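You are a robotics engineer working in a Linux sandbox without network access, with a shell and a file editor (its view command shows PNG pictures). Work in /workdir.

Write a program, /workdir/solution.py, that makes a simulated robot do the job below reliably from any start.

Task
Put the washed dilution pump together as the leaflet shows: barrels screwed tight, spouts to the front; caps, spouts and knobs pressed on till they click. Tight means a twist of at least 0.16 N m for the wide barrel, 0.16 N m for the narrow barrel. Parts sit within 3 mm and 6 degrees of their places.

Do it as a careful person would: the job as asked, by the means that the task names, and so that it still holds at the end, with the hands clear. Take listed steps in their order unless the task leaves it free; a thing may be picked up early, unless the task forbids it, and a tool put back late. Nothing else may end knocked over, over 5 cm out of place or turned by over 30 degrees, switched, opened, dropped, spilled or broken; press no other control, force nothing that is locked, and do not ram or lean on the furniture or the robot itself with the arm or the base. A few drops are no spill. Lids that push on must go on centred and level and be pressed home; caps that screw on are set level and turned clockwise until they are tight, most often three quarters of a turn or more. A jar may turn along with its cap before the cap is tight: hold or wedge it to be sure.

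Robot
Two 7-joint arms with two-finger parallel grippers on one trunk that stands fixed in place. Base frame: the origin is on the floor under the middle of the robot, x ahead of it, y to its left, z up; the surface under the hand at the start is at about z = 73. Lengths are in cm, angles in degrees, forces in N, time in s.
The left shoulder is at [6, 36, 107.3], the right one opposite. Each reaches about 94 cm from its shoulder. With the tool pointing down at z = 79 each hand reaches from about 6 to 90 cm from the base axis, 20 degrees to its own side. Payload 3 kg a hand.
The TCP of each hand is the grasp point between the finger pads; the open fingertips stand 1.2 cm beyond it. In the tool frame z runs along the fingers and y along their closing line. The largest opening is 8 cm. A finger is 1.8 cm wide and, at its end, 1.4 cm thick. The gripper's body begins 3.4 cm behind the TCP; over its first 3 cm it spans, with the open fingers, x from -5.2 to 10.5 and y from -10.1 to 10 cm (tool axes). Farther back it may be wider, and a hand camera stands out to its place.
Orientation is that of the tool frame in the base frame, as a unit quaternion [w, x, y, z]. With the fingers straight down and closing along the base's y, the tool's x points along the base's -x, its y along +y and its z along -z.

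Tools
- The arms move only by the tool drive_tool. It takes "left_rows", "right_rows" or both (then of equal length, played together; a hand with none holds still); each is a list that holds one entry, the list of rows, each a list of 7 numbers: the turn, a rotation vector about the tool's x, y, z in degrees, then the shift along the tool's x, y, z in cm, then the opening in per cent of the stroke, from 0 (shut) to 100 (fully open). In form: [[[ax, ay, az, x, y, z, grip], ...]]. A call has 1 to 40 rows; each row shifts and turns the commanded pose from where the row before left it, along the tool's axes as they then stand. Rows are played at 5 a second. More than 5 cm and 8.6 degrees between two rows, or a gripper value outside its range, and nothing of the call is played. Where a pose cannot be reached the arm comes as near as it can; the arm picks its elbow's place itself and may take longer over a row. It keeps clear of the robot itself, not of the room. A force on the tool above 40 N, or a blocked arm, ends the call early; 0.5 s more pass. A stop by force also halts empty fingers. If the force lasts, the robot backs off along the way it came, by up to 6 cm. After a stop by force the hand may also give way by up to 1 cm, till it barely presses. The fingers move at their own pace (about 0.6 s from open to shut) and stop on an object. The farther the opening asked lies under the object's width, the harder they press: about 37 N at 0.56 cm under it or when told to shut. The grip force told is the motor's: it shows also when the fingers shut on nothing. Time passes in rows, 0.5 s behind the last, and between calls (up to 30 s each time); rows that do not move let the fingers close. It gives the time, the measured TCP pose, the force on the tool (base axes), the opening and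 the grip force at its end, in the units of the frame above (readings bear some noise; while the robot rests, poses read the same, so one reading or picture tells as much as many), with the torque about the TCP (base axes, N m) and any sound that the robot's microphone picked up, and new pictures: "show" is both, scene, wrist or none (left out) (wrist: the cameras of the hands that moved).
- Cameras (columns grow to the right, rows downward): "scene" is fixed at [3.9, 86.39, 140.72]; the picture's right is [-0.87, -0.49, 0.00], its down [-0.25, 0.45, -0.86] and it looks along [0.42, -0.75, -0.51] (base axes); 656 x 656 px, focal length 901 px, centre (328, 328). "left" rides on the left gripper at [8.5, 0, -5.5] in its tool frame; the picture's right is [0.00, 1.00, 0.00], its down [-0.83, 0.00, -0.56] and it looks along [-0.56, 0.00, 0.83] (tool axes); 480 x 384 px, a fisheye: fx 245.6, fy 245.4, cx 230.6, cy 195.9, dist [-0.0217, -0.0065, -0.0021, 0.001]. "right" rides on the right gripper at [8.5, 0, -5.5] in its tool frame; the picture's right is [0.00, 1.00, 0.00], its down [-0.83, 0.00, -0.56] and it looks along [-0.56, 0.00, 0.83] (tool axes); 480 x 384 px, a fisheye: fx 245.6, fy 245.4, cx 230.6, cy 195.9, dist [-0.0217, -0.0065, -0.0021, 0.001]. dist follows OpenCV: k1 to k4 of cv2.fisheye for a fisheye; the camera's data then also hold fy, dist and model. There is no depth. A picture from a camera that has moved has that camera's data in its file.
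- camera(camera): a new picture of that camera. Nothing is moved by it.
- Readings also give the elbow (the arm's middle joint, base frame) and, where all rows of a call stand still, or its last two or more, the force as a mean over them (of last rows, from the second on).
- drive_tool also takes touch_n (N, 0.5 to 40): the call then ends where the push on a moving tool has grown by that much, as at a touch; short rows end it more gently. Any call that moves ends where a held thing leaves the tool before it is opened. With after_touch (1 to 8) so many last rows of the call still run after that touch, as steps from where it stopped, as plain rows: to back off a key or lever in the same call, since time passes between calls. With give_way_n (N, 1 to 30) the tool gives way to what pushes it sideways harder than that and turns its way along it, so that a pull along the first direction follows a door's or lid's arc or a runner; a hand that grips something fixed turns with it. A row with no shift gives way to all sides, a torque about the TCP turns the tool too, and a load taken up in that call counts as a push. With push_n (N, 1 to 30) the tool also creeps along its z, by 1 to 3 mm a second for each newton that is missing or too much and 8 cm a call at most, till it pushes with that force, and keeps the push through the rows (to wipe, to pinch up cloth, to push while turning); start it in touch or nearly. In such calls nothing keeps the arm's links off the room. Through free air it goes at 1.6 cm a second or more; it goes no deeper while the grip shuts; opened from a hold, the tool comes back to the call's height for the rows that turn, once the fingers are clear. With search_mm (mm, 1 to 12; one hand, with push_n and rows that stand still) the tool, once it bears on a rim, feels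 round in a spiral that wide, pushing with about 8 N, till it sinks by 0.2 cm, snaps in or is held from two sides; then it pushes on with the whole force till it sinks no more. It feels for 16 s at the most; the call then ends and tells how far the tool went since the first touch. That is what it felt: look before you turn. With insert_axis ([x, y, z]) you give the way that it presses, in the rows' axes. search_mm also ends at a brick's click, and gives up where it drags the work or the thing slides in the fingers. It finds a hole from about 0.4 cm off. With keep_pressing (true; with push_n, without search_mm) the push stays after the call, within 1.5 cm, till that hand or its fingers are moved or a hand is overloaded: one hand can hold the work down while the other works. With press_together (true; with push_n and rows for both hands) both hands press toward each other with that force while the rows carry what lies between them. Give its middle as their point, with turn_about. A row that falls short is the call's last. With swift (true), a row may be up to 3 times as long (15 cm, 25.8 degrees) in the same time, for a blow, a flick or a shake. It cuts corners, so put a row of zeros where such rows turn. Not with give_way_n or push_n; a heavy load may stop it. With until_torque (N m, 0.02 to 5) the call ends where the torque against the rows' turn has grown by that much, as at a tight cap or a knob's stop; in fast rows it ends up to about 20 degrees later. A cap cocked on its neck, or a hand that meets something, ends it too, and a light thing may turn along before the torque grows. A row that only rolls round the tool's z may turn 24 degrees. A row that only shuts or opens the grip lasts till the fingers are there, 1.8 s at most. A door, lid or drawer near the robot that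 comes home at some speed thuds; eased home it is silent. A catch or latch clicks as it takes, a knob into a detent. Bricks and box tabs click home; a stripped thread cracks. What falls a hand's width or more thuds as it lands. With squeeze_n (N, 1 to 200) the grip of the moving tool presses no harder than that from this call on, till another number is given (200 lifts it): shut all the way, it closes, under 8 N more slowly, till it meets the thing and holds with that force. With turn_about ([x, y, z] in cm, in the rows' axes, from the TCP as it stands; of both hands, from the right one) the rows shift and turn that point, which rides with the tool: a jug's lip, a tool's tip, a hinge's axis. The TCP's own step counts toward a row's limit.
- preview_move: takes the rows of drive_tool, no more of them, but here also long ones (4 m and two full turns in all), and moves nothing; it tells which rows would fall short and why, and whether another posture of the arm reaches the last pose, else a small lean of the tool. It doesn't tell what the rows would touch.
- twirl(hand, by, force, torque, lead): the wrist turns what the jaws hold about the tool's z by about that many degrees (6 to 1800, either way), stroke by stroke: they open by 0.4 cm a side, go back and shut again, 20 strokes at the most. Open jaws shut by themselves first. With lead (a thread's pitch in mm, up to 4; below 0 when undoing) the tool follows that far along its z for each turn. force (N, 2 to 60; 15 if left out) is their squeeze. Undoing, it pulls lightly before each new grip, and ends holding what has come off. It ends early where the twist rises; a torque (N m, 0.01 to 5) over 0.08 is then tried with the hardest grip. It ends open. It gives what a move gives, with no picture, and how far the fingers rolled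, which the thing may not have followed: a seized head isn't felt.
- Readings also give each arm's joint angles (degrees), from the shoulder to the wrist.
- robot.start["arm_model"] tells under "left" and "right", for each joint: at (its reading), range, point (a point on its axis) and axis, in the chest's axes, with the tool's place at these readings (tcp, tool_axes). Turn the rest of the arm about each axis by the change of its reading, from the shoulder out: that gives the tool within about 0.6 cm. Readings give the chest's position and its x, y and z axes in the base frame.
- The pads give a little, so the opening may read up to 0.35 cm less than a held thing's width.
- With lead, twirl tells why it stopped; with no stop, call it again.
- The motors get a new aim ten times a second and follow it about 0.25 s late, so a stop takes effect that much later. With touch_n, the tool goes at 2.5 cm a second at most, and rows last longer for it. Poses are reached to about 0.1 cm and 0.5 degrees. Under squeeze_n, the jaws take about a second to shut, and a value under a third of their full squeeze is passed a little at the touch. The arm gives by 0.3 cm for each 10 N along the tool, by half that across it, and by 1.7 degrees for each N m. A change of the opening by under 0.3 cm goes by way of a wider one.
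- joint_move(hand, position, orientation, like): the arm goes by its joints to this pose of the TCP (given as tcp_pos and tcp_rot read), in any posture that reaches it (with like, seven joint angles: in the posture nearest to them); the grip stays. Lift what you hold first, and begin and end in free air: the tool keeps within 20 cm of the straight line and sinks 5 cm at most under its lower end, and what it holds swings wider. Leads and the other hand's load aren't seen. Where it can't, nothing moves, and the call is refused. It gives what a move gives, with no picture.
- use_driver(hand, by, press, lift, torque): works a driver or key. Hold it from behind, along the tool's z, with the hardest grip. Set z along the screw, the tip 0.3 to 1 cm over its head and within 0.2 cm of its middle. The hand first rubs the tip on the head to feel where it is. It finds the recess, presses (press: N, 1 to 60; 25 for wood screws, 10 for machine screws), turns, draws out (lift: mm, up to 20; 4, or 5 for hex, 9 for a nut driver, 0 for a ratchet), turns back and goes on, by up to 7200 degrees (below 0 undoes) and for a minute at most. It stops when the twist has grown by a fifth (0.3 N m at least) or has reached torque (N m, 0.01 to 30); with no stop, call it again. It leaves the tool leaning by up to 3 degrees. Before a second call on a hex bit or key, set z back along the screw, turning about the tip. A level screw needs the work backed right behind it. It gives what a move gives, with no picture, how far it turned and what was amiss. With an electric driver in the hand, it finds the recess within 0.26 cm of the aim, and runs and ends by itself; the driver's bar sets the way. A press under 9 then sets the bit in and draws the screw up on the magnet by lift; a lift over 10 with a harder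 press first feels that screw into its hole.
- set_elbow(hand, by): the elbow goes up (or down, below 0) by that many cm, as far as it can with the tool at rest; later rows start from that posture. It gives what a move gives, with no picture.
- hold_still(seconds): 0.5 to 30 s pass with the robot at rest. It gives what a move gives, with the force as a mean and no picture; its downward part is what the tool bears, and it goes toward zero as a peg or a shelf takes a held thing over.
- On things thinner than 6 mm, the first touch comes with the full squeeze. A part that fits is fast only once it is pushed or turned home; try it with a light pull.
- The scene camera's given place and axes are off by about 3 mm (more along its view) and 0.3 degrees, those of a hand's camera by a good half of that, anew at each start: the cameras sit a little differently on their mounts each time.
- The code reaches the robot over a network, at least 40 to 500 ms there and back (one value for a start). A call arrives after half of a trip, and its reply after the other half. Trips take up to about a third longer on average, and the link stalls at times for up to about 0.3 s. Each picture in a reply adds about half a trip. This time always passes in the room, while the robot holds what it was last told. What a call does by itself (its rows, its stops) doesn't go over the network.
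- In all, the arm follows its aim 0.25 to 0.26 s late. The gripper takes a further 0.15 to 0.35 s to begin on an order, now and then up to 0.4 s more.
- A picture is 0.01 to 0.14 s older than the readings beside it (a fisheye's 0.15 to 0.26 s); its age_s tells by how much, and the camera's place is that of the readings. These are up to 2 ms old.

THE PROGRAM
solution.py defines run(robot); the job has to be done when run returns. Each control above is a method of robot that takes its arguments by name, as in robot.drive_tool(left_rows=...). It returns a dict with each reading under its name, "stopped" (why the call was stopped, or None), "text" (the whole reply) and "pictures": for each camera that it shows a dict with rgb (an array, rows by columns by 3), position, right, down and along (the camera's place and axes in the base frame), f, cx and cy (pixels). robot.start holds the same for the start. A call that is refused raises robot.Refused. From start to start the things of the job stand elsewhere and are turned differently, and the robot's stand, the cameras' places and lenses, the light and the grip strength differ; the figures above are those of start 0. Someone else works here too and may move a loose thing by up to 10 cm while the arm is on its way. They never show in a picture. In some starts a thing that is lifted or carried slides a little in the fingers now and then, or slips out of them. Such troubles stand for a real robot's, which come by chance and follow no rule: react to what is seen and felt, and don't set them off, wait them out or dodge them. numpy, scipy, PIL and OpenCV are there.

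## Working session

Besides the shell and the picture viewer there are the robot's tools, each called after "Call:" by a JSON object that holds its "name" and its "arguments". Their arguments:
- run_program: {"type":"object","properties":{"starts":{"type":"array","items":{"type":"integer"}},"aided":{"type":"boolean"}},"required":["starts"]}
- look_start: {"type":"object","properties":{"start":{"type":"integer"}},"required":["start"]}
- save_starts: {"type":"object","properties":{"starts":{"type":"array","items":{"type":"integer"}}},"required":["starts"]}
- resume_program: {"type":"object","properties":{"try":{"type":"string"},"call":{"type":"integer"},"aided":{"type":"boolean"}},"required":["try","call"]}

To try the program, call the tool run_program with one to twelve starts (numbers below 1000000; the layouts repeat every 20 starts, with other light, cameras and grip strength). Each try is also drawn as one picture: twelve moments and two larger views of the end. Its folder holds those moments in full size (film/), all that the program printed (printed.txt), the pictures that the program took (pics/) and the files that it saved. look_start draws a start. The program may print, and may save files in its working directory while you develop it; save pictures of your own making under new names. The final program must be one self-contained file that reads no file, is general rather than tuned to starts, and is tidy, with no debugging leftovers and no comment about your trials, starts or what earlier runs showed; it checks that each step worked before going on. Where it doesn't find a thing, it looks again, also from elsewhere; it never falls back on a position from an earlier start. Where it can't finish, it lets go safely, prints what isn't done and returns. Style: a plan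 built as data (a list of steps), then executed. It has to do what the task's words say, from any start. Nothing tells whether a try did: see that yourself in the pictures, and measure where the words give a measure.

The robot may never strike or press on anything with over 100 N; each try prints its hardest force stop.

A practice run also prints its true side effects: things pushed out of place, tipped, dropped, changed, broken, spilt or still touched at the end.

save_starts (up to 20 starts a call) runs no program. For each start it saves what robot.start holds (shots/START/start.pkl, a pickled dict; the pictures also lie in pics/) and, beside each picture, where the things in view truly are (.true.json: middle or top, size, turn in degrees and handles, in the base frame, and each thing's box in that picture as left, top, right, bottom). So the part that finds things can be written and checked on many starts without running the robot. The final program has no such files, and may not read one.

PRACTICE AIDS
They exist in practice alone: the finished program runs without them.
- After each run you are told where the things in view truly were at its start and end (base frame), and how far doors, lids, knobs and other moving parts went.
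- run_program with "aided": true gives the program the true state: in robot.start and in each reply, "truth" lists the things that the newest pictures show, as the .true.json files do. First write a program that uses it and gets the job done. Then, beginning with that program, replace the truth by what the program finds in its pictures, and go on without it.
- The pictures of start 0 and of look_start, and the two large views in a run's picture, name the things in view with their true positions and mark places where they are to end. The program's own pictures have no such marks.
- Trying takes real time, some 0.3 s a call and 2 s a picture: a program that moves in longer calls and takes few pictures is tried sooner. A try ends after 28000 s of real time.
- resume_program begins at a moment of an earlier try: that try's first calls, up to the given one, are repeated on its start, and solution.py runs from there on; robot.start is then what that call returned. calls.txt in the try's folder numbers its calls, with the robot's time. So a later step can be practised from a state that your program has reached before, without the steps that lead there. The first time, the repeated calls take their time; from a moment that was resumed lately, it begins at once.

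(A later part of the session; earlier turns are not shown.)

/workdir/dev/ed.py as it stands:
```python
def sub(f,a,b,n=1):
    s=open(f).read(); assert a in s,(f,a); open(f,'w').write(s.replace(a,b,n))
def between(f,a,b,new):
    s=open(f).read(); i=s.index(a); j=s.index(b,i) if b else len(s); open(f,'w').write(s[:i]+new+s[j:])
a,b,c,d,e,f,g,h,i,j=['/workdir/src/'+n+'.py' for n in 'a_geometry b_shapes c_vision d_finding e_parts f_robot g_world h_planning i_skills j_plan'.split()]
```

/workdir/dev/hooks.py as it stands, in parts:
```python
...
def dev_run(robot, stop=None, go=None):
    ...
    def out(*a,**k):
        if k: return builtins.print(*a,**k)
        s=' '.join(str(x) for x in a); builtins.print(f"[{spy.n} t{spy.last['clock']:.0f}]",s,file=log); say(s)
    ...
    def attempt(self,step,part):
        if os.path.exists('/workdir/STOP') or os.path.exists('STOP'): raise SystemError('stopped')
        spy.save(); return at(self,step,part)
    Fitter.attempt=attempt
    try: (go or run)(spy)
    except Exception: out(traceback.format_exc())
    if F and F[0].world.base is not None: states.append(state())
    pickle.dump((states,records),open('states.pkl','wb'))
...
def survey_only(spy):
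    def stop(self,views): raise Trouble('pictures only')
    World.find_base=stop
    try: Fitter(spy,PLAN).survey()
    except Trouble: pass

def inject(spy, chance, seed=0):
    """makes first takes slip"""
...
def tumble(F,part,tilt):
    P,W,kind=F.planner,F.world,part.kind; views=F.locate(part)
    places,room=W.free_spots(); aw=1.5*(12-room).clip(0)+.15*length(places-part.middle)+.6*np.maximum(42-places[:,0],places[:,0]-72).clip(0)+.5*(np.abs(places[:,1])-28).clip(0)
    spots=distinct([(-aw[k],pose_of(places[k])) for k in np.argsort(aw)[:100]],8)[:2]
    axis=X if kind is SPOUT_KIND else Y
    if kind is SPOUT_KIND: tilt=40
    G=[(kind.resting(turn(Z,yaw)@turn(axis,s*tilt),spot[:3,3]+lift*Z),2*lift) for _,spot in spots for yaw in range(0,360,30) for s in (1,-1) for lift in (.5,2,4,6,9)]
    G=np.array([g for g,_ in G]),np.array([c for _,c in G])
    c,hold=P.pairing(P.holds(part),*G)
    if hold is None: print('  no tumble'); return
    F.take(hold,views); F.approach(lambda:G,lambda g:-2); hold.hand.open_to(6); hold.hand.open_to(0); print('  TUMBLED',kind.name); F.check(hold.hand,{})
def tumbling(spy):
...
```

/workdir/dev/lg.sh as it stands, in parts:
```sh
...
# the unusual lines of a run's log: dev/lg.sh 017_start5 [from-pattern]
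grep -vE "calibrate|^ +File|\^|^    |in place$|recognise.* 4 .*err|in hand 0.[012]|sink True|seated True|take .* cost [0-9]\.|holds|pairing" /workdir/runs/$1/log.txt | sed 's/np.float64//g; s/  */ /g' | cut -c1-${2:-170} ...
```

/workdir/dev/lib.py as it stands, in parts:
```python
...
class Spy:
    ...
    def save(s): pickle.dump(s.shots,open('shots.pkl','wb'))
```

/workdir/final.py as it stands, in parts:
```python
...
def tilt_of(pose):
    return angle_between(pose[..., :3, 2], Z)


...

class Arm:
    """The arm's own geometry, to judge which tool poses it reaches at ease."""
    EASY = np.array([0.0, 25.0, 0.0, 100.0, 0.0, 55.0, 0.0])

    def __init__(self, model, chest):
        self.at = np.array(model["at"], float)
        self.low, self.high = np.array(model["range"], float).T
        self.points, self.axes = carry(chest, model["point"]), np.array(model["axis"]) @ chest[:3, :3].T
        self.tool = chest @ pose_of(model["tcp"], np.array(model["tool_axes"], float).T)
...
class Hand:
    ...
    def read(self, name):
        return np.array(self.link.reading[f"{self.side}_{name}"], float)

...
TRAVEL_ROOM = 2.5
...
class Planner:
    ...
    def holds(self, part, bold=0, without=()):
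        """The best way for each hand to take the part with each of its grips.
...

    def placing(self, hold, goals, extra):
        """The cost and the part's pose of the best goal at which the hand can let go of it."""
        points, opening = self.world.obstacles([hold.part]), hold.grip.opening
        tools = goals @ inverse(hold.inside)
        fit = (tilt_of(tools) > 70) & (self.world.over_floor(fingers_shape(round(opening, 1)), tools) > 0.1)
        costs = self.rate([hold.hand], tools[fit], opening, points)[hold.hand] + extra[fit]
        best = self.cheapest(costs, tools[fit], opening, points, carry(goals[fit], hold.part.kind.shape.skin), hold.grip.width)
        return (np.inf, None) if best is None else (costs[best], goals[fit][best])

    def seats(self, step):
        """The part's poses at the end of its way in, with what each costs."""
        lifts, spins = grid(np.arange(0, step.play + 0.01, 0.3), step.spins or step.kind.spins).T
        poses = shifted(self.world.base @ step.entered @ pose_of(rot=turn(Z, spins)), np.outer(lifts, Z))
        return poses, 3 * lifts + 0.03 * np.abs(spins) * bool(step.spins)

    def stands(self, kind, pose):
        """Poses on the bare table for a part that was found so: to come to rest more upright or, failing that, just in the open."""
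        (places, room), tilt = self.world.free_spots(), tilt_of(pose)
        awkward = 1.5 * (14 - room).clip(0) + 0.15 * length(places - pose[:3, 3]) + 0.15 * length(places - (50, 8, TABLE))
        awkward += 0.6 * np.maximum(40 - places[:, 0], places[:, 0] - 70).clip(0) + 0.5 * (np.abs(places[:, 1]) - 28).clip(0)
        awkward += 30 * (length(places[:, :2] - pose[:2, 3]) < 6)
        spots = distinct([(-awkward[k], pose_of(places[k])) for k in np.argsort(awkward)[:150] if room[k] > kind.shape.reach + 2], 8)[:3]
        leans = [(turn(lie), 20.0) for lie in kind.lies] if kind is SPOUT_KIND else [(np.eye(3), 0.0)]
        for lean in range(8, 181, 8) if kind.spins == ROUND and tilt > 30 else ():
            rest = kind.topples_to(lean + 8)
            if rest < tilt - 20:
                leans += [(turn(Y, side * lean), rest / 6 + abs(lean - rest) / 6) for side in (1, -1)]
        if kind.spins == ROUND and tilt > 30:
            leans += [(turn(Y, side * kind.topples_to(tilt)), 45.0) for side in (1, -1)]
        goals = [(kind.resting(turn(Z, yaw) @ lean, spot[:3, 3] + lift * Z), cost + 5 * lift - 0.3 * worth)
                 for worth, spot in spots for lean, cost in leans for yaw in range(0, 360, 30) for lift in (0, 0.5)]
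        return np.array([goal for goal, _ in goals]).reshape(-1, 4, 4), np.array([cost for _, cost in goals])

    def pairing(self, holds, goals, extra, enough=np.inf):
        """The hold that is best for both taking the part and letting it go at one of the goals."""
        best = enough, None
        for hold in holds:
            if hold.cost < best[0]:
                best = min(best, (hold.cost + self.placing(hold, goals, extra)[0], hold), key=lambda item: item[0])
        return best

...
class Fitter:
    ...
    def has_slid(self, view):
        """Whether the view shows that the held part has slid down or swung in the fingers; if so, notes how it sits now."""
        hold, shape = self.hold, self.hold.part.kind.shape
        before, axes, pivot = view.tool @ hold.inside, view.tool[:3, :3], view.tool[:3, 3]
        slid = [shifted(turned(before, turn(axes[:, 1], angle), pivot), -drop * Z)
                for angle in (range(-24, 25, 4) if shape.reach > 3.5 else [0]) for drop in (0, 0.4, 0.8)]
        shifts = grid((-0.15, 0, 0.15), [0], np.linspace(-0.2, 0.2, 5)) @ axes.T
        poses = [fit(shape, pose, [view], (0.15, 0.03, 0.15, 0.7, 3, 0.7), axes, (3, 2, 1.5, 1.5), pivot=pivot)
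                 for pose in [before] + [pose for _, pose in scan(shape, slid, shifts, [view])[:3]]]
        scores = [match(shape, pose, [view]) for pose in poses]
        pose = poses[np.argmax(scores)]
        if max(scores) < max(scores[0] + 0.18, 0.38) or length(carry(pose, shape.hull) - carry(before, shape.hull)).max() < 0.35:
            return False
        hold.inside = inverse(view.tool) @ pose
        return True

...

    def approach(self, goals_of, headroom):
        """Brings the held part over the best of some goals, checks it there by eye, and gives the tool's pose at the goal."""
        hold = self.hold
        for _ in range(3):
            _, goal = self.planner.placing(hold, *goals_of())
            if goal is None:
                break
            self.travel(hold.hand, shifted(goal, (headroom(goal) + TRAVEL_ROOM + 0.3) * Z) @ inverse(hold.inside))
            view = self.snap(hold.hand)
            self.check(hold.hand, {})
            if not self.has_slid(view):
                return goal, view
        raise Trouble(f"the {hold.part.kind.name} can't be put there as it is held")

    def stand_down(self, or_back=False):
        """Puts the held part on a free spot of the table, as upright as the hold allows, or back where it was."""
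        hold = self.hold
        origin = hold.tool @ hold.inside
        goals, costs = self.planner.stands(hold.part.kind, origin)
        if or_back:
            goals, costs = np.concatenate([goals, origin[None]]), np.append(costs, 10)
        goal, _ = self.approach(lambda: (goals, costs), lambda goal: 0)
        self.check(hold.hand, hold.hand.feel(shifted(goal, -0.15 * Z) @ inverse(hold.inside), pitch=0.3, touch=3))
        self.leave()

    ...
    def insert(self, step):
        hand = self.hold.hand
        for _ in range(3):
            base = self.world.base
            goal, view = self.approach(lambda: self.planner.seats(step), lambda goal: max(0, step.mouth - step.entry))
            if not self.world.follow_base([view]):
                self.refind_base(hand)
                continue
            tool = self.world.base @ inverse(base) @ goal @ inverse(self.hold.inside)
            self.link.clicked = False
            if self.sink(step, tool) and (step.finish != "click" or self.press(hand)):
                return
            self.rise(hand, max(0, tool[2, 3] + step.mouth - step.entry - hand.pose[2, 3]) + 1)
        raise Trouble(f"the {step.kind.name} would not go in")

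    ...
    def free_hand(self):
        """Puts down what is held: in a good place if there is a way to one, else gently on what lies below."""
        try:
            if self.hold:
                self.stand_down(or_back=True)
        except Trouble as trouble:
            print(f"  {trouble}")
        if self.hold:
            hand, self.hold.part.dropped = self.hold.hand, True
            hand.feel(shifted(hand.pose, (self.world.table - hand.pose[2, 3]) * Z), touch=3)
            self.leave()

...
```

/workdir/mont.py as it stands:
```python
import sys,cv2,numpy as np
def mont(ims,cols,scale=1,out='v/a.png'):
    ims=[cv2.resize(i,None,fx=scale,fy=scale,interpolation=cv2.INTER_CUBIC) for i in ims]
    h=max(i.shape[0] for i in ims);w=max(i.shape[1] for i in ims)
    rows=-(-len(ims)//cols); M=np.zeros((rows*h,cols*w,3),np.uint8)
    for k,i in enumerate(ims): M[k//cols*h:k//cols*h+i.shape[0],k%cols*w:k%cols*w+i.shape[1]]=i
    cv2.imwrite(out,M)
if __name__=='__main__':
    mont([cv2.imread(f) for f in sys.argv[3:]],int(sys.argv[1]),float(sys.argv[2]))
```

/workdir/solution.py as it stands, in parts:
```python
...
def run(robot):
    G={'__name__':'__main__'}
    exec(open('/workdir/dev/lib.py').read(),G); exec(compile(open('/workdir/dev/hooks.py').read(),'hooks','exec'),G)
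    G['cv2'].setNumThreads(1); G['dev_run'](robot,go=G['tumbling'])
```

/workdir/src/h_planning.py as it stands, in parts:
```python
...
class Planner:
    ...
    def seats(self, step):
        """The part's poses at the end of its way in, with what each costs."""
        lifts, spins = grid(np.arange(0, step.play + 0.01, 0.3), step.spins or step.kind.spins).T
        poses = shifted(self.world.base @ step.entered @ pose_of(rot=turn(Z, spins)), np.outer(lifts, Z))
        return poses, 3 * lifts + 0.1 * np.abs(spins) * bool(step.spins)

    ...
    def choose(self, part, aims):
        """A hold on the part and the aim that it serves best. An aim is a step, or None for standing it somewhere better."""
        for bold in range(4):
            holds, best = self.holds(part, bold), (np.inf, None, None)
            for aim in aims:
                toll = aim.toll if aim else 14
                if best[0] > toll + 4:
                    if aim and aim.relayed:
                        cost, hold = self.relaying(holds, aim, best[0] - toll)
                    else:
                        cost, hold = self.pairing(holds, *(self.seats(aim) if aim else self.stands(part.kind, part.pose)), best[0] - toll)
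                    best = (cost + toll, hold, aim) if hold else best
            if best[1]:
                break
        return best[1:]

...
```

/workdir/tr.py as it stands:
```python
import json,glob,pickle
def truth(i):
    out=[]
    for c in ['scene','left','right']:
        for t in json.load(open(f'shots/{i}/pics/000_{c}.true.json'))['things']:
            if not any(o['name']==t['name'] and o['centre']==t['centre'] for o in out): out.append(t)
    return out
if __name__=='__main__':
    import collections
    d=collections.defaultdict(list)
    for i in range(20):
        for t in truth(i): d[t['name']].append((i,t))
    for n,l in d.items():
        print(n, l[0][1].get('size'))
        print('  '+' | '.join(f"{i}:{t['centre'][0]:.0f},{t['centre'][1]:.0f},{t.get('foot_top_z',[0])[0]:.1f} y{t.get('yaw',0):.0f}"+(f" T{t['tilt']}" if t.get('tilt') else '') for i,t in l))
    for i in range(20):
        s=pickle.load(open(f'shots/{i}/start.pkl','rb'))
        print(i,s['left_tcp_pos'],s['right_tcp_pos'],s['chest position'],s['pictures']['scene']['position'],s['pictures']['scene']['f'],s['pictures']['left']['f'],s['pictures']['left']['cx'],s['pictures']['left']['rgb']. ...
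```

```bash
cd /workdir; grep -H "SLID" runs/01[4-9]*/log.txt runs/020*/log.txt | sed 's/np.float64//g; s/  */ /g; s#runs/##; s#/log.txt##' | cut -c1-190 | tail -50
```

```text
018_start0:[535 t1606] SLID [(133, 'right')] [-0.1 0.01 0.37] [-0.1 -0.6 -0. ] 0.43 at [ 54.52 -11.37 93.39] err [ 0.02 0.03 -0.41] tilt 1/80
018_start0:[604 t1785] SLID [(144, 'right')] [-0.15 -0.01 0.35] [ 0.1 -1.3 0. ] 0.51 at [38.44 2.18 76.42] err [ 0.44 0.08 -0.48] tilt 1/91
018_start1:[462 t1411] SLID [(117, 'right')] [ 0.01 -0.02 0.58] [ 0.1 -0.4 -0. ] 0.45 at [ 54.74 -11.34 93.26] err [-0.06 -0.04 -0.64] tilt 0/93
018_start1:[608 t1796] SLID [(143, 'right')] [ 0.05 -0.01 0.59] [ 0.1 -0.7 -0. ] 0.48 at [ 54.78 -11.38 93.23] err [-0.02 0.02 -0.57] tilt 1/89
020_start120:[215 t789] SLID [(67, 'right')] [-0.21 -0.01 0.53] [ 0. -6.8 0.1] 0.70 at [ 39.21 -23.15 76.26] err [-0.09 0.15 -0.04] tilt 89/87
020_start120:[329 t1077] SLID [(104, 'right')] [ 0.1 -0.01 0.11] [ 0. -4.8 0.2] 0.49 at [ 55.34 -10.92 94.12] err [ 0.34 -0.12 0.12] tilt 5/5
020_start126:[99 t399] SLID [(32, 'right')] [0.11 0.03 0.3 ] [-0.1 7.4 -0.1] 0.75 at [43.76 -3.36 89.33] err [-0.24 -0.16 -0.27] tilt 98/90
020_start126:[245 t891] SLID [(75, 'right')] [ 0.08 -0.03 0.26] [ 0.2 -1. -0.3] 0.62 at [ 35.11 -24.9 76.55] err [ 0.01 0.1 -0.05] tilt 95/95
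020_start126:[290 t1006] SLID [(92, 'right')] [-0.01 -0. 0.45] [ 0. -6.7 -0.1] 0.69 at [ 35.43 -24.78 76.3 ] err [-0.07 0.02 -0.1 ] tilt 90/90
020_start126:[346 t1154] SLID [(108, 'right')] [-0.2 -0.01 -0.24] [-0. -8.5 -0. ] 0.46 at [ 54.86 -21.33 94.51] err [ 0.06 -0.03 0.41] tilt 9/4
020_start129:[237 t810] SLID [(70, 'left')] [-0.09 -0.02 0.14] [ 0.1 -7.6 -0. ] 0.52 at [54.48 -2.61 94.27] err [0.18 0.09 0.17] tilt 8/8
020_start129:[443 t1307] SLID [(134, 'right')] [ 0.31 -0.03 0.18] [ 0.2 -0.2 -0.1] 0.49 at [ 54.53 -11.5 93.85] err [ 0.03 -0. 0.15] tilt 1/0
020_start129:[704 t2126] SLID [(206, 'left')] [-0.32 0.06 0.72] [-0.8 -8.6 0.2] 0.40 at [ 47.97 -11.31 83.45] err [ 0.57 -0.01 -0.65] tilt 8/1
020_start133:[396 t1260] SLID [(101, 'left')] [-0.08 -0.02 -0.12] [ 0.1 4. -0.4] 0.62 at [58.03 4.84 91.18] err [ 0.03 0.14 -0.02] tilt 35/34
```

```bash
cd /workdir; cat src/c_*
```

```text
# ----------------------------------------------------------------------------- pictures

class Camera:
    """A hand camera's fisheye lens, and the correction of its mount that calibration finds."""

    def __init__(self, picture):
        self.focal = np.array([picture["f"], picture["fy"]], float)
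        self.centre = np.array([picture["cx"], picture["cy"]], float)
        self.dist = picture["dist"]
        self.size = np.array(picture["rgb"].shape[1::-1])
        self.mount, self.correction = np.zeros(6), np.eye(4)

    def correct(self, mount):
        self.mount, self.correction = np.array(mount), pose_of(mount[:3], turn(mount[3:]))

    def bend(self, angle):
        k, square = self.dist, angle * angle
        return angle * (1 + square * (k[0] + square * (k[1] + square * (k[2] + square * k[3]))))

    def project(self, local):
        radius = np.hypot(local[..., 0], local[..., 1]) + 1e-9
        scale = self.bend(np.arctan2(radius, local[..., 2])) / radius
        return local[..., :2] * scale[..., None] * self.focal + self.centre

    def unproject(self, pixels):
        flat = (pixels - self.centre) / self.focal
        angles = np.linspace(0, 1.5, 300)
        angle = np.interp(np.linalg.norm(flat, axis=-1), self.bend(angles), angles)[..., None]
        return np.concatenate([unit(flat) * np.sin(angle), np.cos(angle)], -1)


def sample(image, pixels):
    """Values of an image at pixel positions; nothing outside it."""
    flat = np.asarray(pixels, np.float32).reshape(-1, 2)
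    padded = np.zeros((-(-max(len(flat), 1) // 1000) * 1000, 2), np.float32)
    padded[:len(flat)] = flat
    values = cv2.remap(image, padded.reshape(-1, 1000, 2), None, cv2.INTER_LINEAR)
    return values.reshape(len(padded), -1)[:len(flat)].reshape(pixels.shape[:-1] + image.shape[2:])


def blur(image, sigma):
    return cv2.GaussianBlur(image, (0, 0), sigma)


def gradients(image):
    return cv2.Scharr(image, -1, 1, 0) / 32, cv2.Scharr(image, -1, 0, 1) / 32


class View:
    """One picture, with the maps that are drawn from it."""
    LENS_ANGLE = 1.02

    def __init__(self, camera, picture, tool, opening):
        self.camera, self.tool, self.opening = camera, tool, opening
        self.pixels = np.asarray(picture["rgb"], np.uint8)
        axes = np.array([picture["right"], picture["down"], picture["along"]], float).T
        self.told = pose_of(picture["position"], Rotation.from_matrix(axes).as_matrix())

    @property
    def pose(self):
        return self.told @ self.camera.correction

    @property
    def eye(self):
        return self.pose[:3, 3]

    def project(self, points):
        pose = self.pose
        return self.camera.project((points - pose[:3, 3]) @ pose[:3, :3])

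    @property
    @functools.lru_cache(maxsize=14)
    def rgb(self):
        return blur(self.pixels.astype(np.float32), 0.6)

    def depth(self):
        """How far each square of four pixels sees before the robot's own hand is in the way."""
        width, height = self.camera.size
        local = self.camera.unproject(grid(np.arange(0.5, height, 2), np.arange(0.5, width, 2))[:, ::-1])
        to_tool = inverse(self.tool) @ self.pose
        far = gripper_shape(round(self.opening, 1)).meet(to_tool[:3, 3], local @ to_tool[:3, :3].T)
        far = np.where(local[:, 2] > np.cos(self.LENS_ANGLE), np.minimum(far, 1e3), 0).astype(np.float32)
        return ndimage.minimum_filter(far.reshape(-1, (width + 1) // 2), 3, mode="constant")

    def depth_at(self, pixels):
        column, row = np.moveaxis(np.clip(np.rint(pixels), 0, self.camera.size - 1).astype(int) // 2, -1, 0)
        return self.depth[row, column]

    def sees(self, points, pixels=None):
        return length(points - self.eye) < self.depth_at(self.project(points) if pixels is None else pixels)

    def paint(self, name):
        """How strongly each pixel shows this paint."""
        r, g, b = np.moveaxis(self.rgb, -1, 0)
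        total = r + g + b + 20
        if name == "blue":
            return ramp((b - r) / total, 0.0, 0.2)
        if name == "orange":
            return ramp((r - b) / total, 0.14, 0.34) * ramp((g - b) / total, 0.04, 0.11)
        if name == "red":
            return ramp((r - g) / total, 0.1, 0.3) * ramp((g - b) / total, 0.15, 0.08)
        return np.log(total) * (1.0 if name == "white" else -1.0)

    def contrast(self):
        """Doubled-angle direction and power of the change of colour at each pixel."""
        gx, gy = np.array(gradients(self.rgb)) / (blur(self.rgb.mean(2), 2) + 15)[..., None]
        xx, yy, xy = (gx * gx).mean(2), (gy * gy).mean(2), (gx * gy).mean(2)
        return np.dstack([xx - yy, 2 * xy, xx + yy])

    @functools.lru_cache(maxsize=14)
    def edges(self):
        """Doubled-angle direction and strength, from 0 to 1, of the edge at each pixel."""
        contrast = self.contrast()
        return contrast / (contrast[..., 2:] + 0.035 ** 2)

    def thin_edges(self, paint):
        """Edges one pixel wide: their doubled-angle direction, and their direction up the paint's slope."""
        contrast = self.contrast()
        power, step = contrast[..., 2], bearing(heading(contrast) / 2)[..., :2]
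        here = np.dstack(np.indices(power.shape)[::-1])
        crest = (power >= sample(power, here + step)) & (power > sample(power, here - step))
        edges = contrast * (crest / (power + 0.025 ** 2) / np.abs(step).max(2))[..., None]
        slope = np.dstack(gradients(blur(self.paint(paint), 1.0)))
        return np.dstack([edges[..., :2], slope * (edges[..., 2] / np.hypot(length(slope), 0.015))[..., None]])

    @functools.lru_cache(maxsize=40)
    def edge_field(self, name, sigma):
        """Edge directions: signed ones up a paint's slope or, with no paint, doubled angles of any edge."""
        if not name:
            return blur(self.edges()[..., :2], sigma)
        gx, gy = gradients(blur(self.paint(name), 1.0))
        return blur(np.dstack([gx, gy]) * (self.edges()[..., 2] / np.sqrt(gx * gx + gy * gy + 0.025 ** 2))[..., None], sigma)

    def trace(self, shape, pose, coarse=1.0):
        """The shape's outline in this picture: points, pixels, unit normals, pixels per cm across, paints."""
        points, across, paints = shape.outline(carry(inverse(pose), self.eye), coarse)
        points, across = carry(pose, points), across @ pose[:3, :3].T
        along = unit(np.cross(points - self.eye, across))
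        pixels, beside, ahead = self.project(np.stack([points, points + 0.01 * across, points + 0.01 * along]))
        normals = unit(ahead - pixels)[:, ::-1] * (1, -1)
        scale = np.sum((beside - pixels) * normals, 1) / 0.01
        return points, pixels, normals * np.sign(scale)[:, None], across * np.abs(scale)[:, None], paints

    def agreement(self, pixels, normals, paints, sigma):
        """For each outline pixel, from -1 to 1: is there such an edge in the picture?"""
        result = np.zeros(pixels.shape[:-1], np.float32)
        for name in set(paints):
            mine = paints == name
            nx, ny = normals[mine].T
            wanted = (nx, ny) if name else (nx * nx - ny * ny, 2 * nx * ny)
            found = sample(self.edge_field(name, sigma), pixels[..., mine, :])
            result[..., mine] = found[..., 0] * wanted[0] + found[..., 1] * wanted[1]
        return result

    def nearest_edges(self, pixels, normals, paints, window):
        """Offset along each normal to the best edge within about the window, and that edge's weight."""
        offsets = np.arange(-np.ceil(window) - 2, np.ceil(window) + 2.1, 0.5)
        line = pixels[:, None] + normals[:, None] * offsets[:, None]
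        colour = sample(self.rgb, line)
        level = colour.mean((1, 2))[:, None] + 30
        strength = np.linalg.norm(np.gradient(colour, axis=1), axis=2) * 2 / level
        for name in set(paints) - {""}:
            mine = paints == name
            slope = np.gradient(sample(self.paint(name), line[mine]), axis=1) * 2
            strength[mine] *= ramp(ndimage.maximum_filter1d(slope, 3, axis=1), 0.0, 0.08)
        left, middle, right = strength[:, :-2], strength[:, 1:-1], strength[:, 2:]
        liking = np.sqrt(middle) * np.exp(-0.5 * (offsets[1:-1] / window) ** 2)
        best = np.where((middle >= left) & (middle > right), liking, 0).argmax(1)
        left, middle, right = (a[np.arange(len(best)), best] for a in (left, middle, right))
        fine = np.clip(0.5 * (right - left) / np.maximum(2 * middle - left - right, 1e-6), -0.5, 0.5)
        return offsets[1:-1][best] + 0.5 * fine, middle ** 2 / (middle ** 2 + 0.08 ** 2)


# ----------------------------------------------------------------------------- fitting shapes to pictures

FREE = (2.0, 2.0, 2.0, 20.0, 20.0, 20.0)
LEVEL = (2.0, 2.0, 2.0, 0.01, 0.01, 20.0)
MOUNT_DOUBT = np.array([0.17, 0.17, 0.17, 0.17, 0.17, 0.17])


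def fit(shape, pose, views, doubt=FREE, axes=np.eye(3), windows=(5, 4, 3, 2, 1.5, 1.5), calibrate=False, pivot=None):
    """Moves a pose onto the pictures' edges. doubt: its spread in cm and degrees along and about the axes."""
    cameras = list({id(v.camera): v.camera for v in views}.values()) if calibrate else []
    stiffness = 1 / np.concatenate([doubt] + [MOUNT_DOUBT] * len(cameras)) ** 2
    moved = np.concatenate([np.zeros(6)] + [c.mount for c in cameras])
    for window in windows:
        middle = carry(pose, shape.middle) if pivot is None else pivot
        normal, pull = np.diag(stiffness), -stiffness * moved
        for view in views:
            traced = view.trace(shape, pose)
            points, pixels, normals, slope, paints = (a[view.sees(traced[0], traced[1])] for a in traced)
            if len(points) < 5:
                continue
            offset, weight = view.nearest_edges(pixels, normals, paints, window)
            weight *= 0.5 / (1 + (offset / (0.45 * window)) ** 2) ** 2
            rows = np.zeros((len(points), len(moved)))
            rows[:, :6] = np.hstack([slope @ axes, np.radians(np.cross(points - middle, slope) @ axes)])
            if calibrate:
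                k, own = 6 + 6 * cameras.index(view.camera), view.pose[:3, :3]
                rows[:, k:k + 6] = -np.hstack([slope @ own, np.radians(np.cross(points - view.eye, slope) @ own)])
            normal, pull = normal + rows.T @ (rows * weight[:, None]), pull + rows.T @ (weight * offset)
        step = np.linalg.solve(normal, pull)
        moved += step
        pose = shifted(turned(pose, turn(axes @ step[3:6], 1), middle), axes @ step[:3])
        for k, camera in enumerate(cameras):
            camera.correct(moved[6 + 6 * k:12 + 6 * k])
    return pose


def match(shape, pose, views, plain=0.6):
    """How well the pictures bear a pose out: near 0 for nothing, 0.5 and more for a clear thing."""
    total = count = 0.0
    for view in views:
        points, pixels, normals, _, paints = view.trace(shape, pose)
        seen = view.sees(points, pixels)
        if seen.any():
            weight = np.where(paints[seen] == "", plain, 1.0) / len(points)
            total += view.agreement(pixels[seen], normals[seen], paints[seen], 0.7) @ weight
            count += weight.sum()
    return total / max(count, plain / 2)
```

```bash
cd /workdir; cp -r src /tmp/src_bak7; cat > /tmp/e1.py <<'E'
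exec(open('/workdir/dev/ed.py').read())
sub(h,'''    def placing(self, hold, goals, extra):
        """The cost and the part's pose of the best goal at which the hand can let go of it."""''','''    def placing(self, hold, goals, extra, lean):
        """The cost and the part's pose of the best goal at which the hand, leaning no more than so, can let go of it."""''')
sub(h,"fit = (tilt_of(tools) > 70) & (self.world.over_floor","fit = (tilt_of(tools) > 180 - lean) & (self.world.over_floor")
sub(h,'''        """The part's poses at the end of its way in, with what each costs."""''','''        """The part's poses at the end of its way in, what each costs, and how far the hand may lean there."""''')
sub(h,"return poses, 3 * lifts + 0.1 * np.abs(spins) * bool(step.spins)","return poses, 3 * lifts + 0.1 * np.abs(spins) * bool(step.spins), 55")
sub(h,"np.array([cost for _, cost in goals])\n","np.array([cost for _, cost in goals]), 110\n")
sub(h,"def pairing(self, holds, goals, extra, enough=np.inf):","def pairing(self, holds, goals, enough=np.inf):")
sub(h,"self.placing(hold, goals, extra)[0], hold)","self.placing(hold, *goals)[0], hold)")
sub(h,"self.pairing(holds, *(self.seats(aim) if aim else self.stands(part.kind, part.pose)), best[0] - toll)","self.pairing(holds, self.seats(aim) if aim else self.stands(part.kind, part.pose), best[0] - toll)")
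sub(i,"goals, costs = self.planner.stands(hold.part.kind, origin)","goals, costs, lean = self.planner.stands(hold.part.kind, origin)")
sub(i,"self.approach(lambda: (goals, costs), lambda goal: 0)","self.approach((goals, costs, lean), 0)")
sub(i,"def approach(self, goals_of, headroom):","def approach(self, goals, headroom):")
sub(i,"self.planner.placing(hold, *goals_of())","self.planner.placing(hold, *goals)")
sub(i,"(headroom(goal) + TRAVEL_ROOM + 0.3)","(headroom + TRAVEL_ROOM + 0.3)")
sub(i,"self.approach(lambda: self.planner.seats(step), lambda goal: max(0, step.mouth - step.entry))","self.approach(self.planner.seats(step), max(0, step.mouth - step.entry))")
sub(i,"max(scores[0] + 0.18, 0.38)","max(scores[0] + 0.18, 0.45)")
sub(i,'''            except Trouble as trouble:
                print(f"  {trouble}")
                self.free_hand()
        return False''','''            except FAULTS as trouble:
                print(f"  {trouble}")
                self.free_hand()
        return False''')
sub(i,'''                self.stand_down(or_back=True)
        except Trouble as trouble:''','''                self.stand_down(or_back=True)
        except FAULTS as trouble:''')
sub(i,'''                break
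            except Trouble:
                if last:''','''                break
            except FAULTS:
                if last:''')
sub(j,"except Trouble as trouble:","except FAULTS as trouble:")
sub(f,'''class Arm:''','''FAULTS = Trouble, ArithmeticError, LookupError, ValueError      # the last three come of pictures that show too little


class Arm:''')
H='/workdir/dev/hooks.py'
sub(H,"spy.save(); return at(self,step,part)","""spy.save()
        try: return at(self,step,part)
        except Trouble: raise
        except Exception: out('BUG',traceback.format_exc().replace('\\n',' | ')[-900:]); raise""")
sub(H,"G=np.array([g for g,_ in G]),np.array([c for _,c in G])","G=np.array([g for g,_ in G]),np.array([c for _,c in G]),110")
sub(H,"P.pairing(P.holds(part),*G)","P.pairing(P.holds(part),G)")
sub(H,"F.approach(lambda:G,lambda g:-2)","F.approach(G,-2)")
E
python3 /tmp/e1.py; grep -n "pairing\|seats(\|stands(" t.py mc.py dev/rs.py | head; cat t.py; dev/build.sh; cp final.py solution.py
```

```text
t.py:17:                c,g=P.placing(H,*(P.seats(aim) if aim else P.stands(p.kind,p.pose))); T=g@inverse(H.inside); c+=H.cost
mc.py:22:        c,g=P.placing(H,*(P.seats(aim) if aim else P.stands(kind,p.pose)))
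from dev.rs import *
cv2.setNumThreads(1)
only=os.environ.get('ONLY')
for s in map(int,sys.argv[1:]):
    F,W,P=load_world(s)
    for p in W.parts:
        T=true_things(s,p.kind); T=min(T,key=lambda t:length(t['centre']-p.middle))
        if length(T['centre']-p.middle)>1.5 or abs(T['tilt']-tilt_of(p.pose))>12 and not p.kind.is_ball or p.kind.is_ball:
            R=turn(Z,T['yaw'])@turn(Y,T['tilt'])
            if p.kind is BAR_KIND: R=turn(Z,T['yaw'])
            W.put(p,pose_of(np.array(T['centre'])-R@p.kind.shape.middle,R))
    for step in PLAN:
        p=min([p for p in W.parts if p.kind is step.kind and not p.fitted],key=lambda p:length(p.middle-(W.base@step.home)[:3,3]+(0,-20*np.sign(step.place[1])*W.base[1,1],0)))
        if not only or p.kind.name in only:
            t=time.time(); H,aim=P.choose(p,[*step.ways,None]); direct=aim is step; txt=''; c=99
            if H:
                c,g=P.placing(H,*(P.seats(aim) if aim else P.stands(p.kind,p.pose))); T=g@inverse(H.inside); c+=H.cost
                txt=f'{H.hand.side} pick {H.cost:.1f} tilt {180-tilt_of(H.tool):.0f} w{H.grip.width} x{H.grip.tool[0,3]} | put tilt {180-tilt_of(T):.0f} {tilt_of(g):.0f}'
            else:
                b=P.blocker(p); txt='NONE, blocker '+str(b and b.kind.name)
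            if c>16 or only or not direct: print(s,p.kind.name,np.round(p.middle),f'T{tilt_of(p.pose):.0f}',f'{c:.1f}',('HALT' if aim else 'STAGE') if H and not direct else '',txt,f'| {time.time()-t:.0f}s',flush=True)
        p.pose,p.fitted=W.base@step.home,True
  2439  15090 127018 final.py
```

Call:
{"name": "run_program", "arguments": {"starts": [205,209]}}

```text
start 205: the program ran to its end; ended at 1037 s after 326 calls; force stops 0; side effects: none; picture: runs/021_start205/film.png
truly, at the start (base frame, cm): large valve ball middle [43.4, 11.6, 73.9], turned -93.0 degrees; blue valve cage middle [28.9, 31.1, 74.3], turned -89.0 degrees; wide plunger middle [70.7, 11.9, 77.7], turned -137.0 degrees; small valve ball middle [65.7, -13.6, 74.4], turned -114.0 degrees; orange valve cage middle [71.2, 1.3, 75.1], turned 57.0 degrees; narrow plunger middle [66.5, -18.8, 78.5], turned 177.0 degrees; handle bar middle [70.8, -25.0, 75.2], turned 177.0 degrees; wide barrel middle [59.6, 13.0, 78.0], turned 146.0 degrees; blue barrel cap middle [48.6, 28.4, 74.4], turned 171.0 degrees; spout middle [60.0, 26.3, 77.2], turned 180.0 degrees; red knob middle [51.8, 11.8, 74.7], turned -60.0 degrees; narrow barrel middle [75.0, -19.2, 78.0], turned 177.0 degrees; orange barrel cap middle [79.3, 6.3, 73.6], turned 123.0 degrees; spout middle [76.4, -10.7, 77.2], turned 177.0 degrees; red knob middle [72.4, -3.6, 74.7], turned 118.0 degrees; white spray button middle [51.2, -35.5, 83.9], slid to -0.0 (shut 0.0, open 0.5)
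truly, at the end (base frame, cm): blue valve cage middle [54.6, -2.4, 79.3], turned -135.0 degrees; wide plunger middle [54.7, -2.5, 85.4], turned -40.0 degrees; orange valve cage middle [54.6, -11.5, 79.3], turned 14.0 degrees; narrow plunger middle [54.6, -11.5, 85.4], turned -134.0 degrees; handle bar middle [54.7, -7.0, 88.6], turned 90.0 degrees; wide barrel middle [54.6, -2.4, 82.3], turned -53.0 degrees; blue barrel cap middle [54.6, -2.4, 86.4], turned 142.0 degrees; spout middle [47.3, -2.4, 80.1], turned -90.0 degrees; red knob middle [54.7, -2.5, 90.0], turned 74.0 degrees; narrow barrel middle [54.6, -11.4, 82.3], turned 134.0 degrees; orange barrel cap middle [54.6, -11.4, 86.4], turned -75.0 degrees; spout middle [47.3, -11.4, 80.1], turned -90.0 degrees; red knob middle [54.6, -11.5, 90.0], turned 80.0 degrees; blue spray button middle [52.0, 45.0, 83.7], slid to -0.0 (shut 0.0, open 0.5); white spray button middle [51.2, -35.5, 83.9], slid to -0.0 (shut 0.0, open 0.5); blue spray head middle [52.0, 45.0, 80.5], turned 0.0 degrees
truly, parts that move: white spray button slides from 0 (shut) to 5 (open) mm: -0 at the start, -0 to -0 on the way, -0 at the end; blue spray button slides from 0 (shut) to 5 (open) mm: -0 at the start, -0 to -0 on the way, -0 at the end; flip lid of the solution bottle turns from 0 (shut) to 150 (open) degrees: -0 at the start, -0 to -0 on the way, -0 at the end; green spray button slides from 0 (shut) to 5 (open) mm: -0 at the start, -0 to -0 on the way, -0 at the end; purple spray button slides from 0 (shut) to 5 (open) mm: -0 at the start, -0 to -0 on the way, -0 at the end
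large ball: in place
small ball: in place
blue cage: in place
orange cage: in place
wide barrel: in place
narrow barrel: in place
wide plunger: in place
narrow plunger: in place
blue cap: in place
  the orange cap can't be put there as it is held
orange cap: in place
spout: in place
spout: in place
handle bar: in place
knob: in place
knob: in place
the pump is put together

start 209: the program ran to its end; ended at 1047 s after 329 calls; force stops 0; side effects: none; picture: runs/021_start209/film.png
truly, at the start (base frame, cm): large valve ball middle [52.1, 9.3, 74.7], turned 67.0 degrees; blue valve cage middle [54.6, 28.9, 75.1], turned 64.0 degrees; wide plunger middle [63.7, 35.4, 78.5], turned 1.0 degrees; small valve ball middle [63.7, -17.3, 74.4], turned 116.0 degrees; orange valve cage middle [66.2, 2.8, 75.1], turned -34.0 degrees; narrow plunger middle [67.5, -17.9, 78.5], turned 179.0 degrees; handle bar middle [71.9, -24.0, 75.2], turned 179.0 degrees; wide barrel middle [60.7, 13.8, 78.0], turned -73.0 degrees; blue barrel cap middle [79.0, 11.6, 73.6], turned 125.0 degrees; spout middle [60.0, 26.3, 77.2], turned 180.0 degrees; red knob middle [63.8, 30.5, 74.7], turned 177.0 degrees; narrow barrel middle [76.0, -18.0, 78.0], turned 179.0 degrees; orange barrel cap middle [71.9, -10.9, 74.4], turned 3.0 degrees; spout middle [77.2, -9.5, 77.2], turned 179.0 degrees; red knob middle [39.7, 0.3, 73.9], turned -47.0 degrees; white spray button middle [51.2, -35.5, 83.9], slid to -0.0 (shut 0.0, open 0.5)
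truly, at the end (base frame, cm): handle bar middle [54.6, -7.0, 88.6], turned 90.0 degrees; blue barrel cap middle [54.6, -2.5, 86.4], turned -79.0 degrees; spout middle [47.2, -2.5, 80.1], turned -90.0 degrees; red knob middle [54.5, -11.5, 90.0], turned -114.0 degrees; narrow barrel middle [54.6, -11.5, 82.3], turned -132.0 degrees; orange barrel cap middle [54.6, -11.5, 86.4], turned -135.0 degrees; spout middle [47.2, -11.5, 80.1], turned -90.0 degrees; red knob middle [54.6, -2.5, 90.0], turned 21.0 degrees; blue spray button middle [52.0, 45.0, 83.7], slid to -0.0 (shut 0.0, open 0.5); white spray button middle [51.2, -35.5, 83.9], slid to -0.0 (shut 0.0, open 0.5); blue spray head middle [52.0, 45.0, 80.5], turned 0.0 degrees; white spray head middle [51.2, -35.5, 80.7], turned 70.0 degrees; pink spray button middle [58.2, -38.2, 83.7], slid to -0.0 (shut 0.0, open 0.5); pink spray head middle [58.2, -38.2, 80.5], turned -140.0 degrees; green spray button middle [63.0, 47.0, 83.9], slid to -0.0 (shut 0.0, open 0.5); blue-topped spray bottle middle [52.0, 45.0, 77.6], turned 0.0 degrees
truly, parts that move: white spray button slides from 0 (shut) to 5 (open) mm: -0 at the start, -0 to -0 on the way, -0 at the end; blue spray button slides from 0 (shut) to 5 (open) mm: -0 at the start, -0 to -0 on the way, -0 at the end; flip lid of the solution bottle turns from 0 (shut) to 150 (open) degrees: -0 at the start, -0 to -0 on the way, -0 at the end; green spray button slides from 0 (shut) to 5 (open) mm: -0 at the start, -0 to -0 on the way, -0 at the end; purple spray button slides from 0 (shut) to 5 (open) mm: -0 at the start, -0 to -0 on the way, -0 at the end; pink spray button slides from 0 (shut) to 5 (open) mm: -0 at the start, -0 to -0 on the way, -0 at the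 end
large ball: in place
small ball: in place
blue cage: in place
orange cage: in place
wide barrel: in place
narrow barrel: in place
wide plunger: in place
narrow plunger: in place
blue cap: in place
orange cap: in place
spout: in place
spout: in place
handle bar: in place
knob: in place
knob: in place
the pump is put together
```

View /workdir/runs/021_start205/film.png

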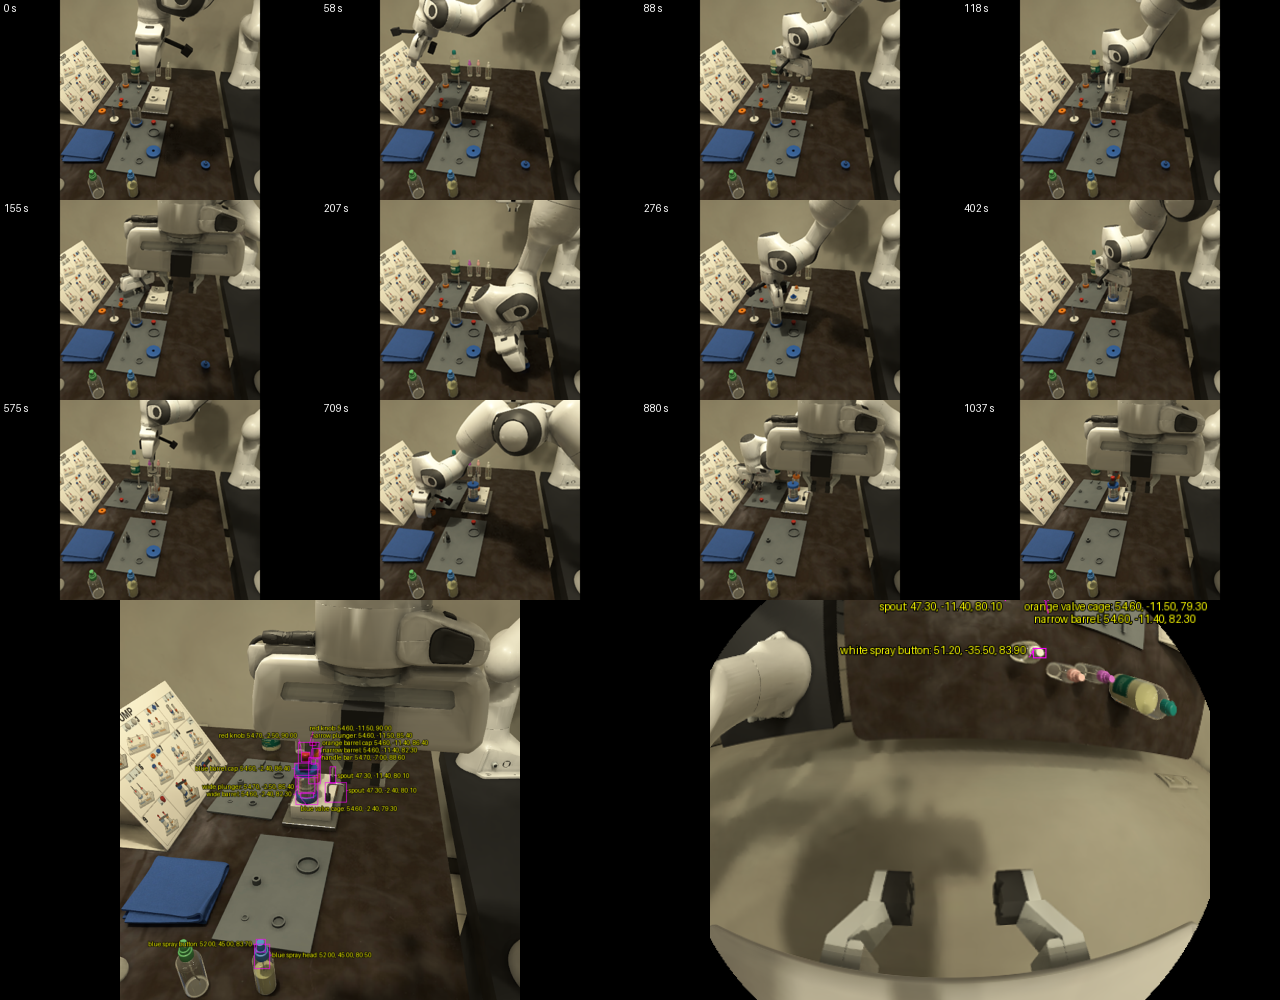

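```bash
cd /workdir; ls runs/021_start205; cat dev/sp.sh; sed -n 1,60p dev/lib.py | cut -c1-200
```

```text
calls.txt
film
film.png
pics
printed.txt
solution.py
#!/bin/bash
# calls a..b of a run, short: dev/sp.sh 017_start5 a b
awk -v a=$2 -v b=$3 '$1=="##"{if(on)print;next} {on=($1>=a&&$1<=b); if(on)print}' /workdir/runs/$1/spy.txt | sed -E "s/\[[0-9]+\] //; s/, 'insert_axis': \[[^]]*\]//; s/'position.*'like': \[[^]]*\]//; s/drive_tool //; s/'(left|right)_rows'/n/; s/; the commanded pose.*(got|measured one)//; s/stopped in row ([0-9]+) \((left|right) hand\): the force on the tool changed by as much as was asked/TOUCH \1/; s/the (left|right) tool went since the first touch/went/; s/'//g; s/, /,/g; s/np.float64//g; s/  +/ /g" | cut -c1-${4:-190}
import glob, pickle, sys, time, os
for _f in sorted(glob.glob('/workdir/src/[a-y]_*.py')): exec(compile(open(_f).read(),_f,'exec'))
np.set_printoptions(precision=2,suppress=True,linewidth=170)
def rundir(run): return sorted(glob.glob(f'/workdir/runs/{run}*'))[0]
def load(run): return pickle.load(open(rundir(run)+'/shots.pkl','rb'))
def tool_of(r,h):
    q=r[h+'_tcp_rot']; return pose_of(r[h+'_tcp_pos'],Rotation.from_quat([*q[1:],q[0]]).as_matrix())
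def views_of(S,cams=None,names=('left','right')):
    cams={} if cams is None else cams; out=[]
    for r in S:
        for n,p in r['pictures'].items():
            if n in names:
                c=cams.setdefault(n,Camera(p)); v=View(c,p,tool_of(r,n),r[n+'_opening']); v.name=n; v.truth=r.get('truth'); v.clock=r.get('clock'); out.append(v)
    return out
def draw(view,items,size=400,half=None,gamma=.75,dots=True):
    """crop around the first item, with outlines"""
    tr=[view.trace(s,p) for s,p in items]
    px=tr[0][1]; c=(px.min(0)+px.max(0))/2; half=half or (px.max(0)-px.min(0)).max()*.62+4; k=size/(2*half)
    M=np.array([[k,0,size/2-k*c[0]],[0,k,size/2-k*c[1]]])
    im=cv2.warpAffine(view.pixels[...,::-1].copy(),M,(size,size),flags=cv2.INTER_CUBIC); im=(255*(im/255.)**gamma).astype(np.uint8)
    for t in tr if dots else []:
        for u,pt,s in zip(t[1],t[4],view.sees(t[0],t[1])):
            q=M@[*u,1]
            if s and np.abs(q).max()<1e4: cv2.circle(im,(int(q[0]*16),int(q[1]*16)),18,(0,255,0) if pt else (255,0,255),-1,cv2.LINE_AA,4)
    return im
sys.path.insert(0,'/workdir')
from mont import mont
from tr import truth as start_truth

class Spy:
    """records the robot's replies for offline work"""
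    def __init__(s,robot,verbose=False):
        s._r=robot; s.start=robot.start; s.Refused=robot.Refused; s.shots=[robot.start]; s.last=dict(robot.start); s.verbose=verbose; s.truth={}; s.calls=open('spy.txt','w',buffering=1); s.n=0; s.t0=t
    def note(s,r):
        seen={}
        for t in r.get('truth') or []:
            k=seen.get(t['name'],0); seen[t['name']]=k+1; s.truth[t['name']+('2' if k else '')]=t
    def __getattr__(s,name):
        f=getattr(s._r,name)
        def call(**k):
            s.n+=1
            try: r=f(**k)
            except s.Refused as e:
                print(s.n,name,'REFUSED',e,{a:np.round(b,2).tolist() if a!='hand' else b for a,b in k.items() if not a.endswith('rows')},file=s.calls); raise
            s.last.update({a:b for a,b in r.items() if b is not None}); s.note(r)
            if r.get('pictures'): s.shots.append(dict(s.last,pictures=r['pictures'],truth=r.get('truth')))
            hs=[h for h in('left','right') if h+'_rows' in k or k.get('hand')==h]
            extra=[l for l in r['text'].split('\n') if l and not l.startswith(('clock','left','right','chest','stops so'))]
            o={a:(len(b[0]) if a.endswith('_rows') else b) for a,b in k.items() if a not in('hand',)}
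            L=s.last
            line=f"{s.n} t{L['clock']} [{time.time()-s.t0:.0f}] {name} {o} "+' '.join(f"{h[0]} {L[h+'_tcp_pos']} F{L[h+'_ft_force']} T{L[h+'_ft_torque']} o{L[h+'_opening']} g{L[h+'_grip_force']}" for 
            print(line,file=s.calls)
            return r
        return call
    def say(s,*a): print('##',*a,file=s.calls)
    def save(s): pickle.dump(s.shots,open('shots.pkl','wb'))
```

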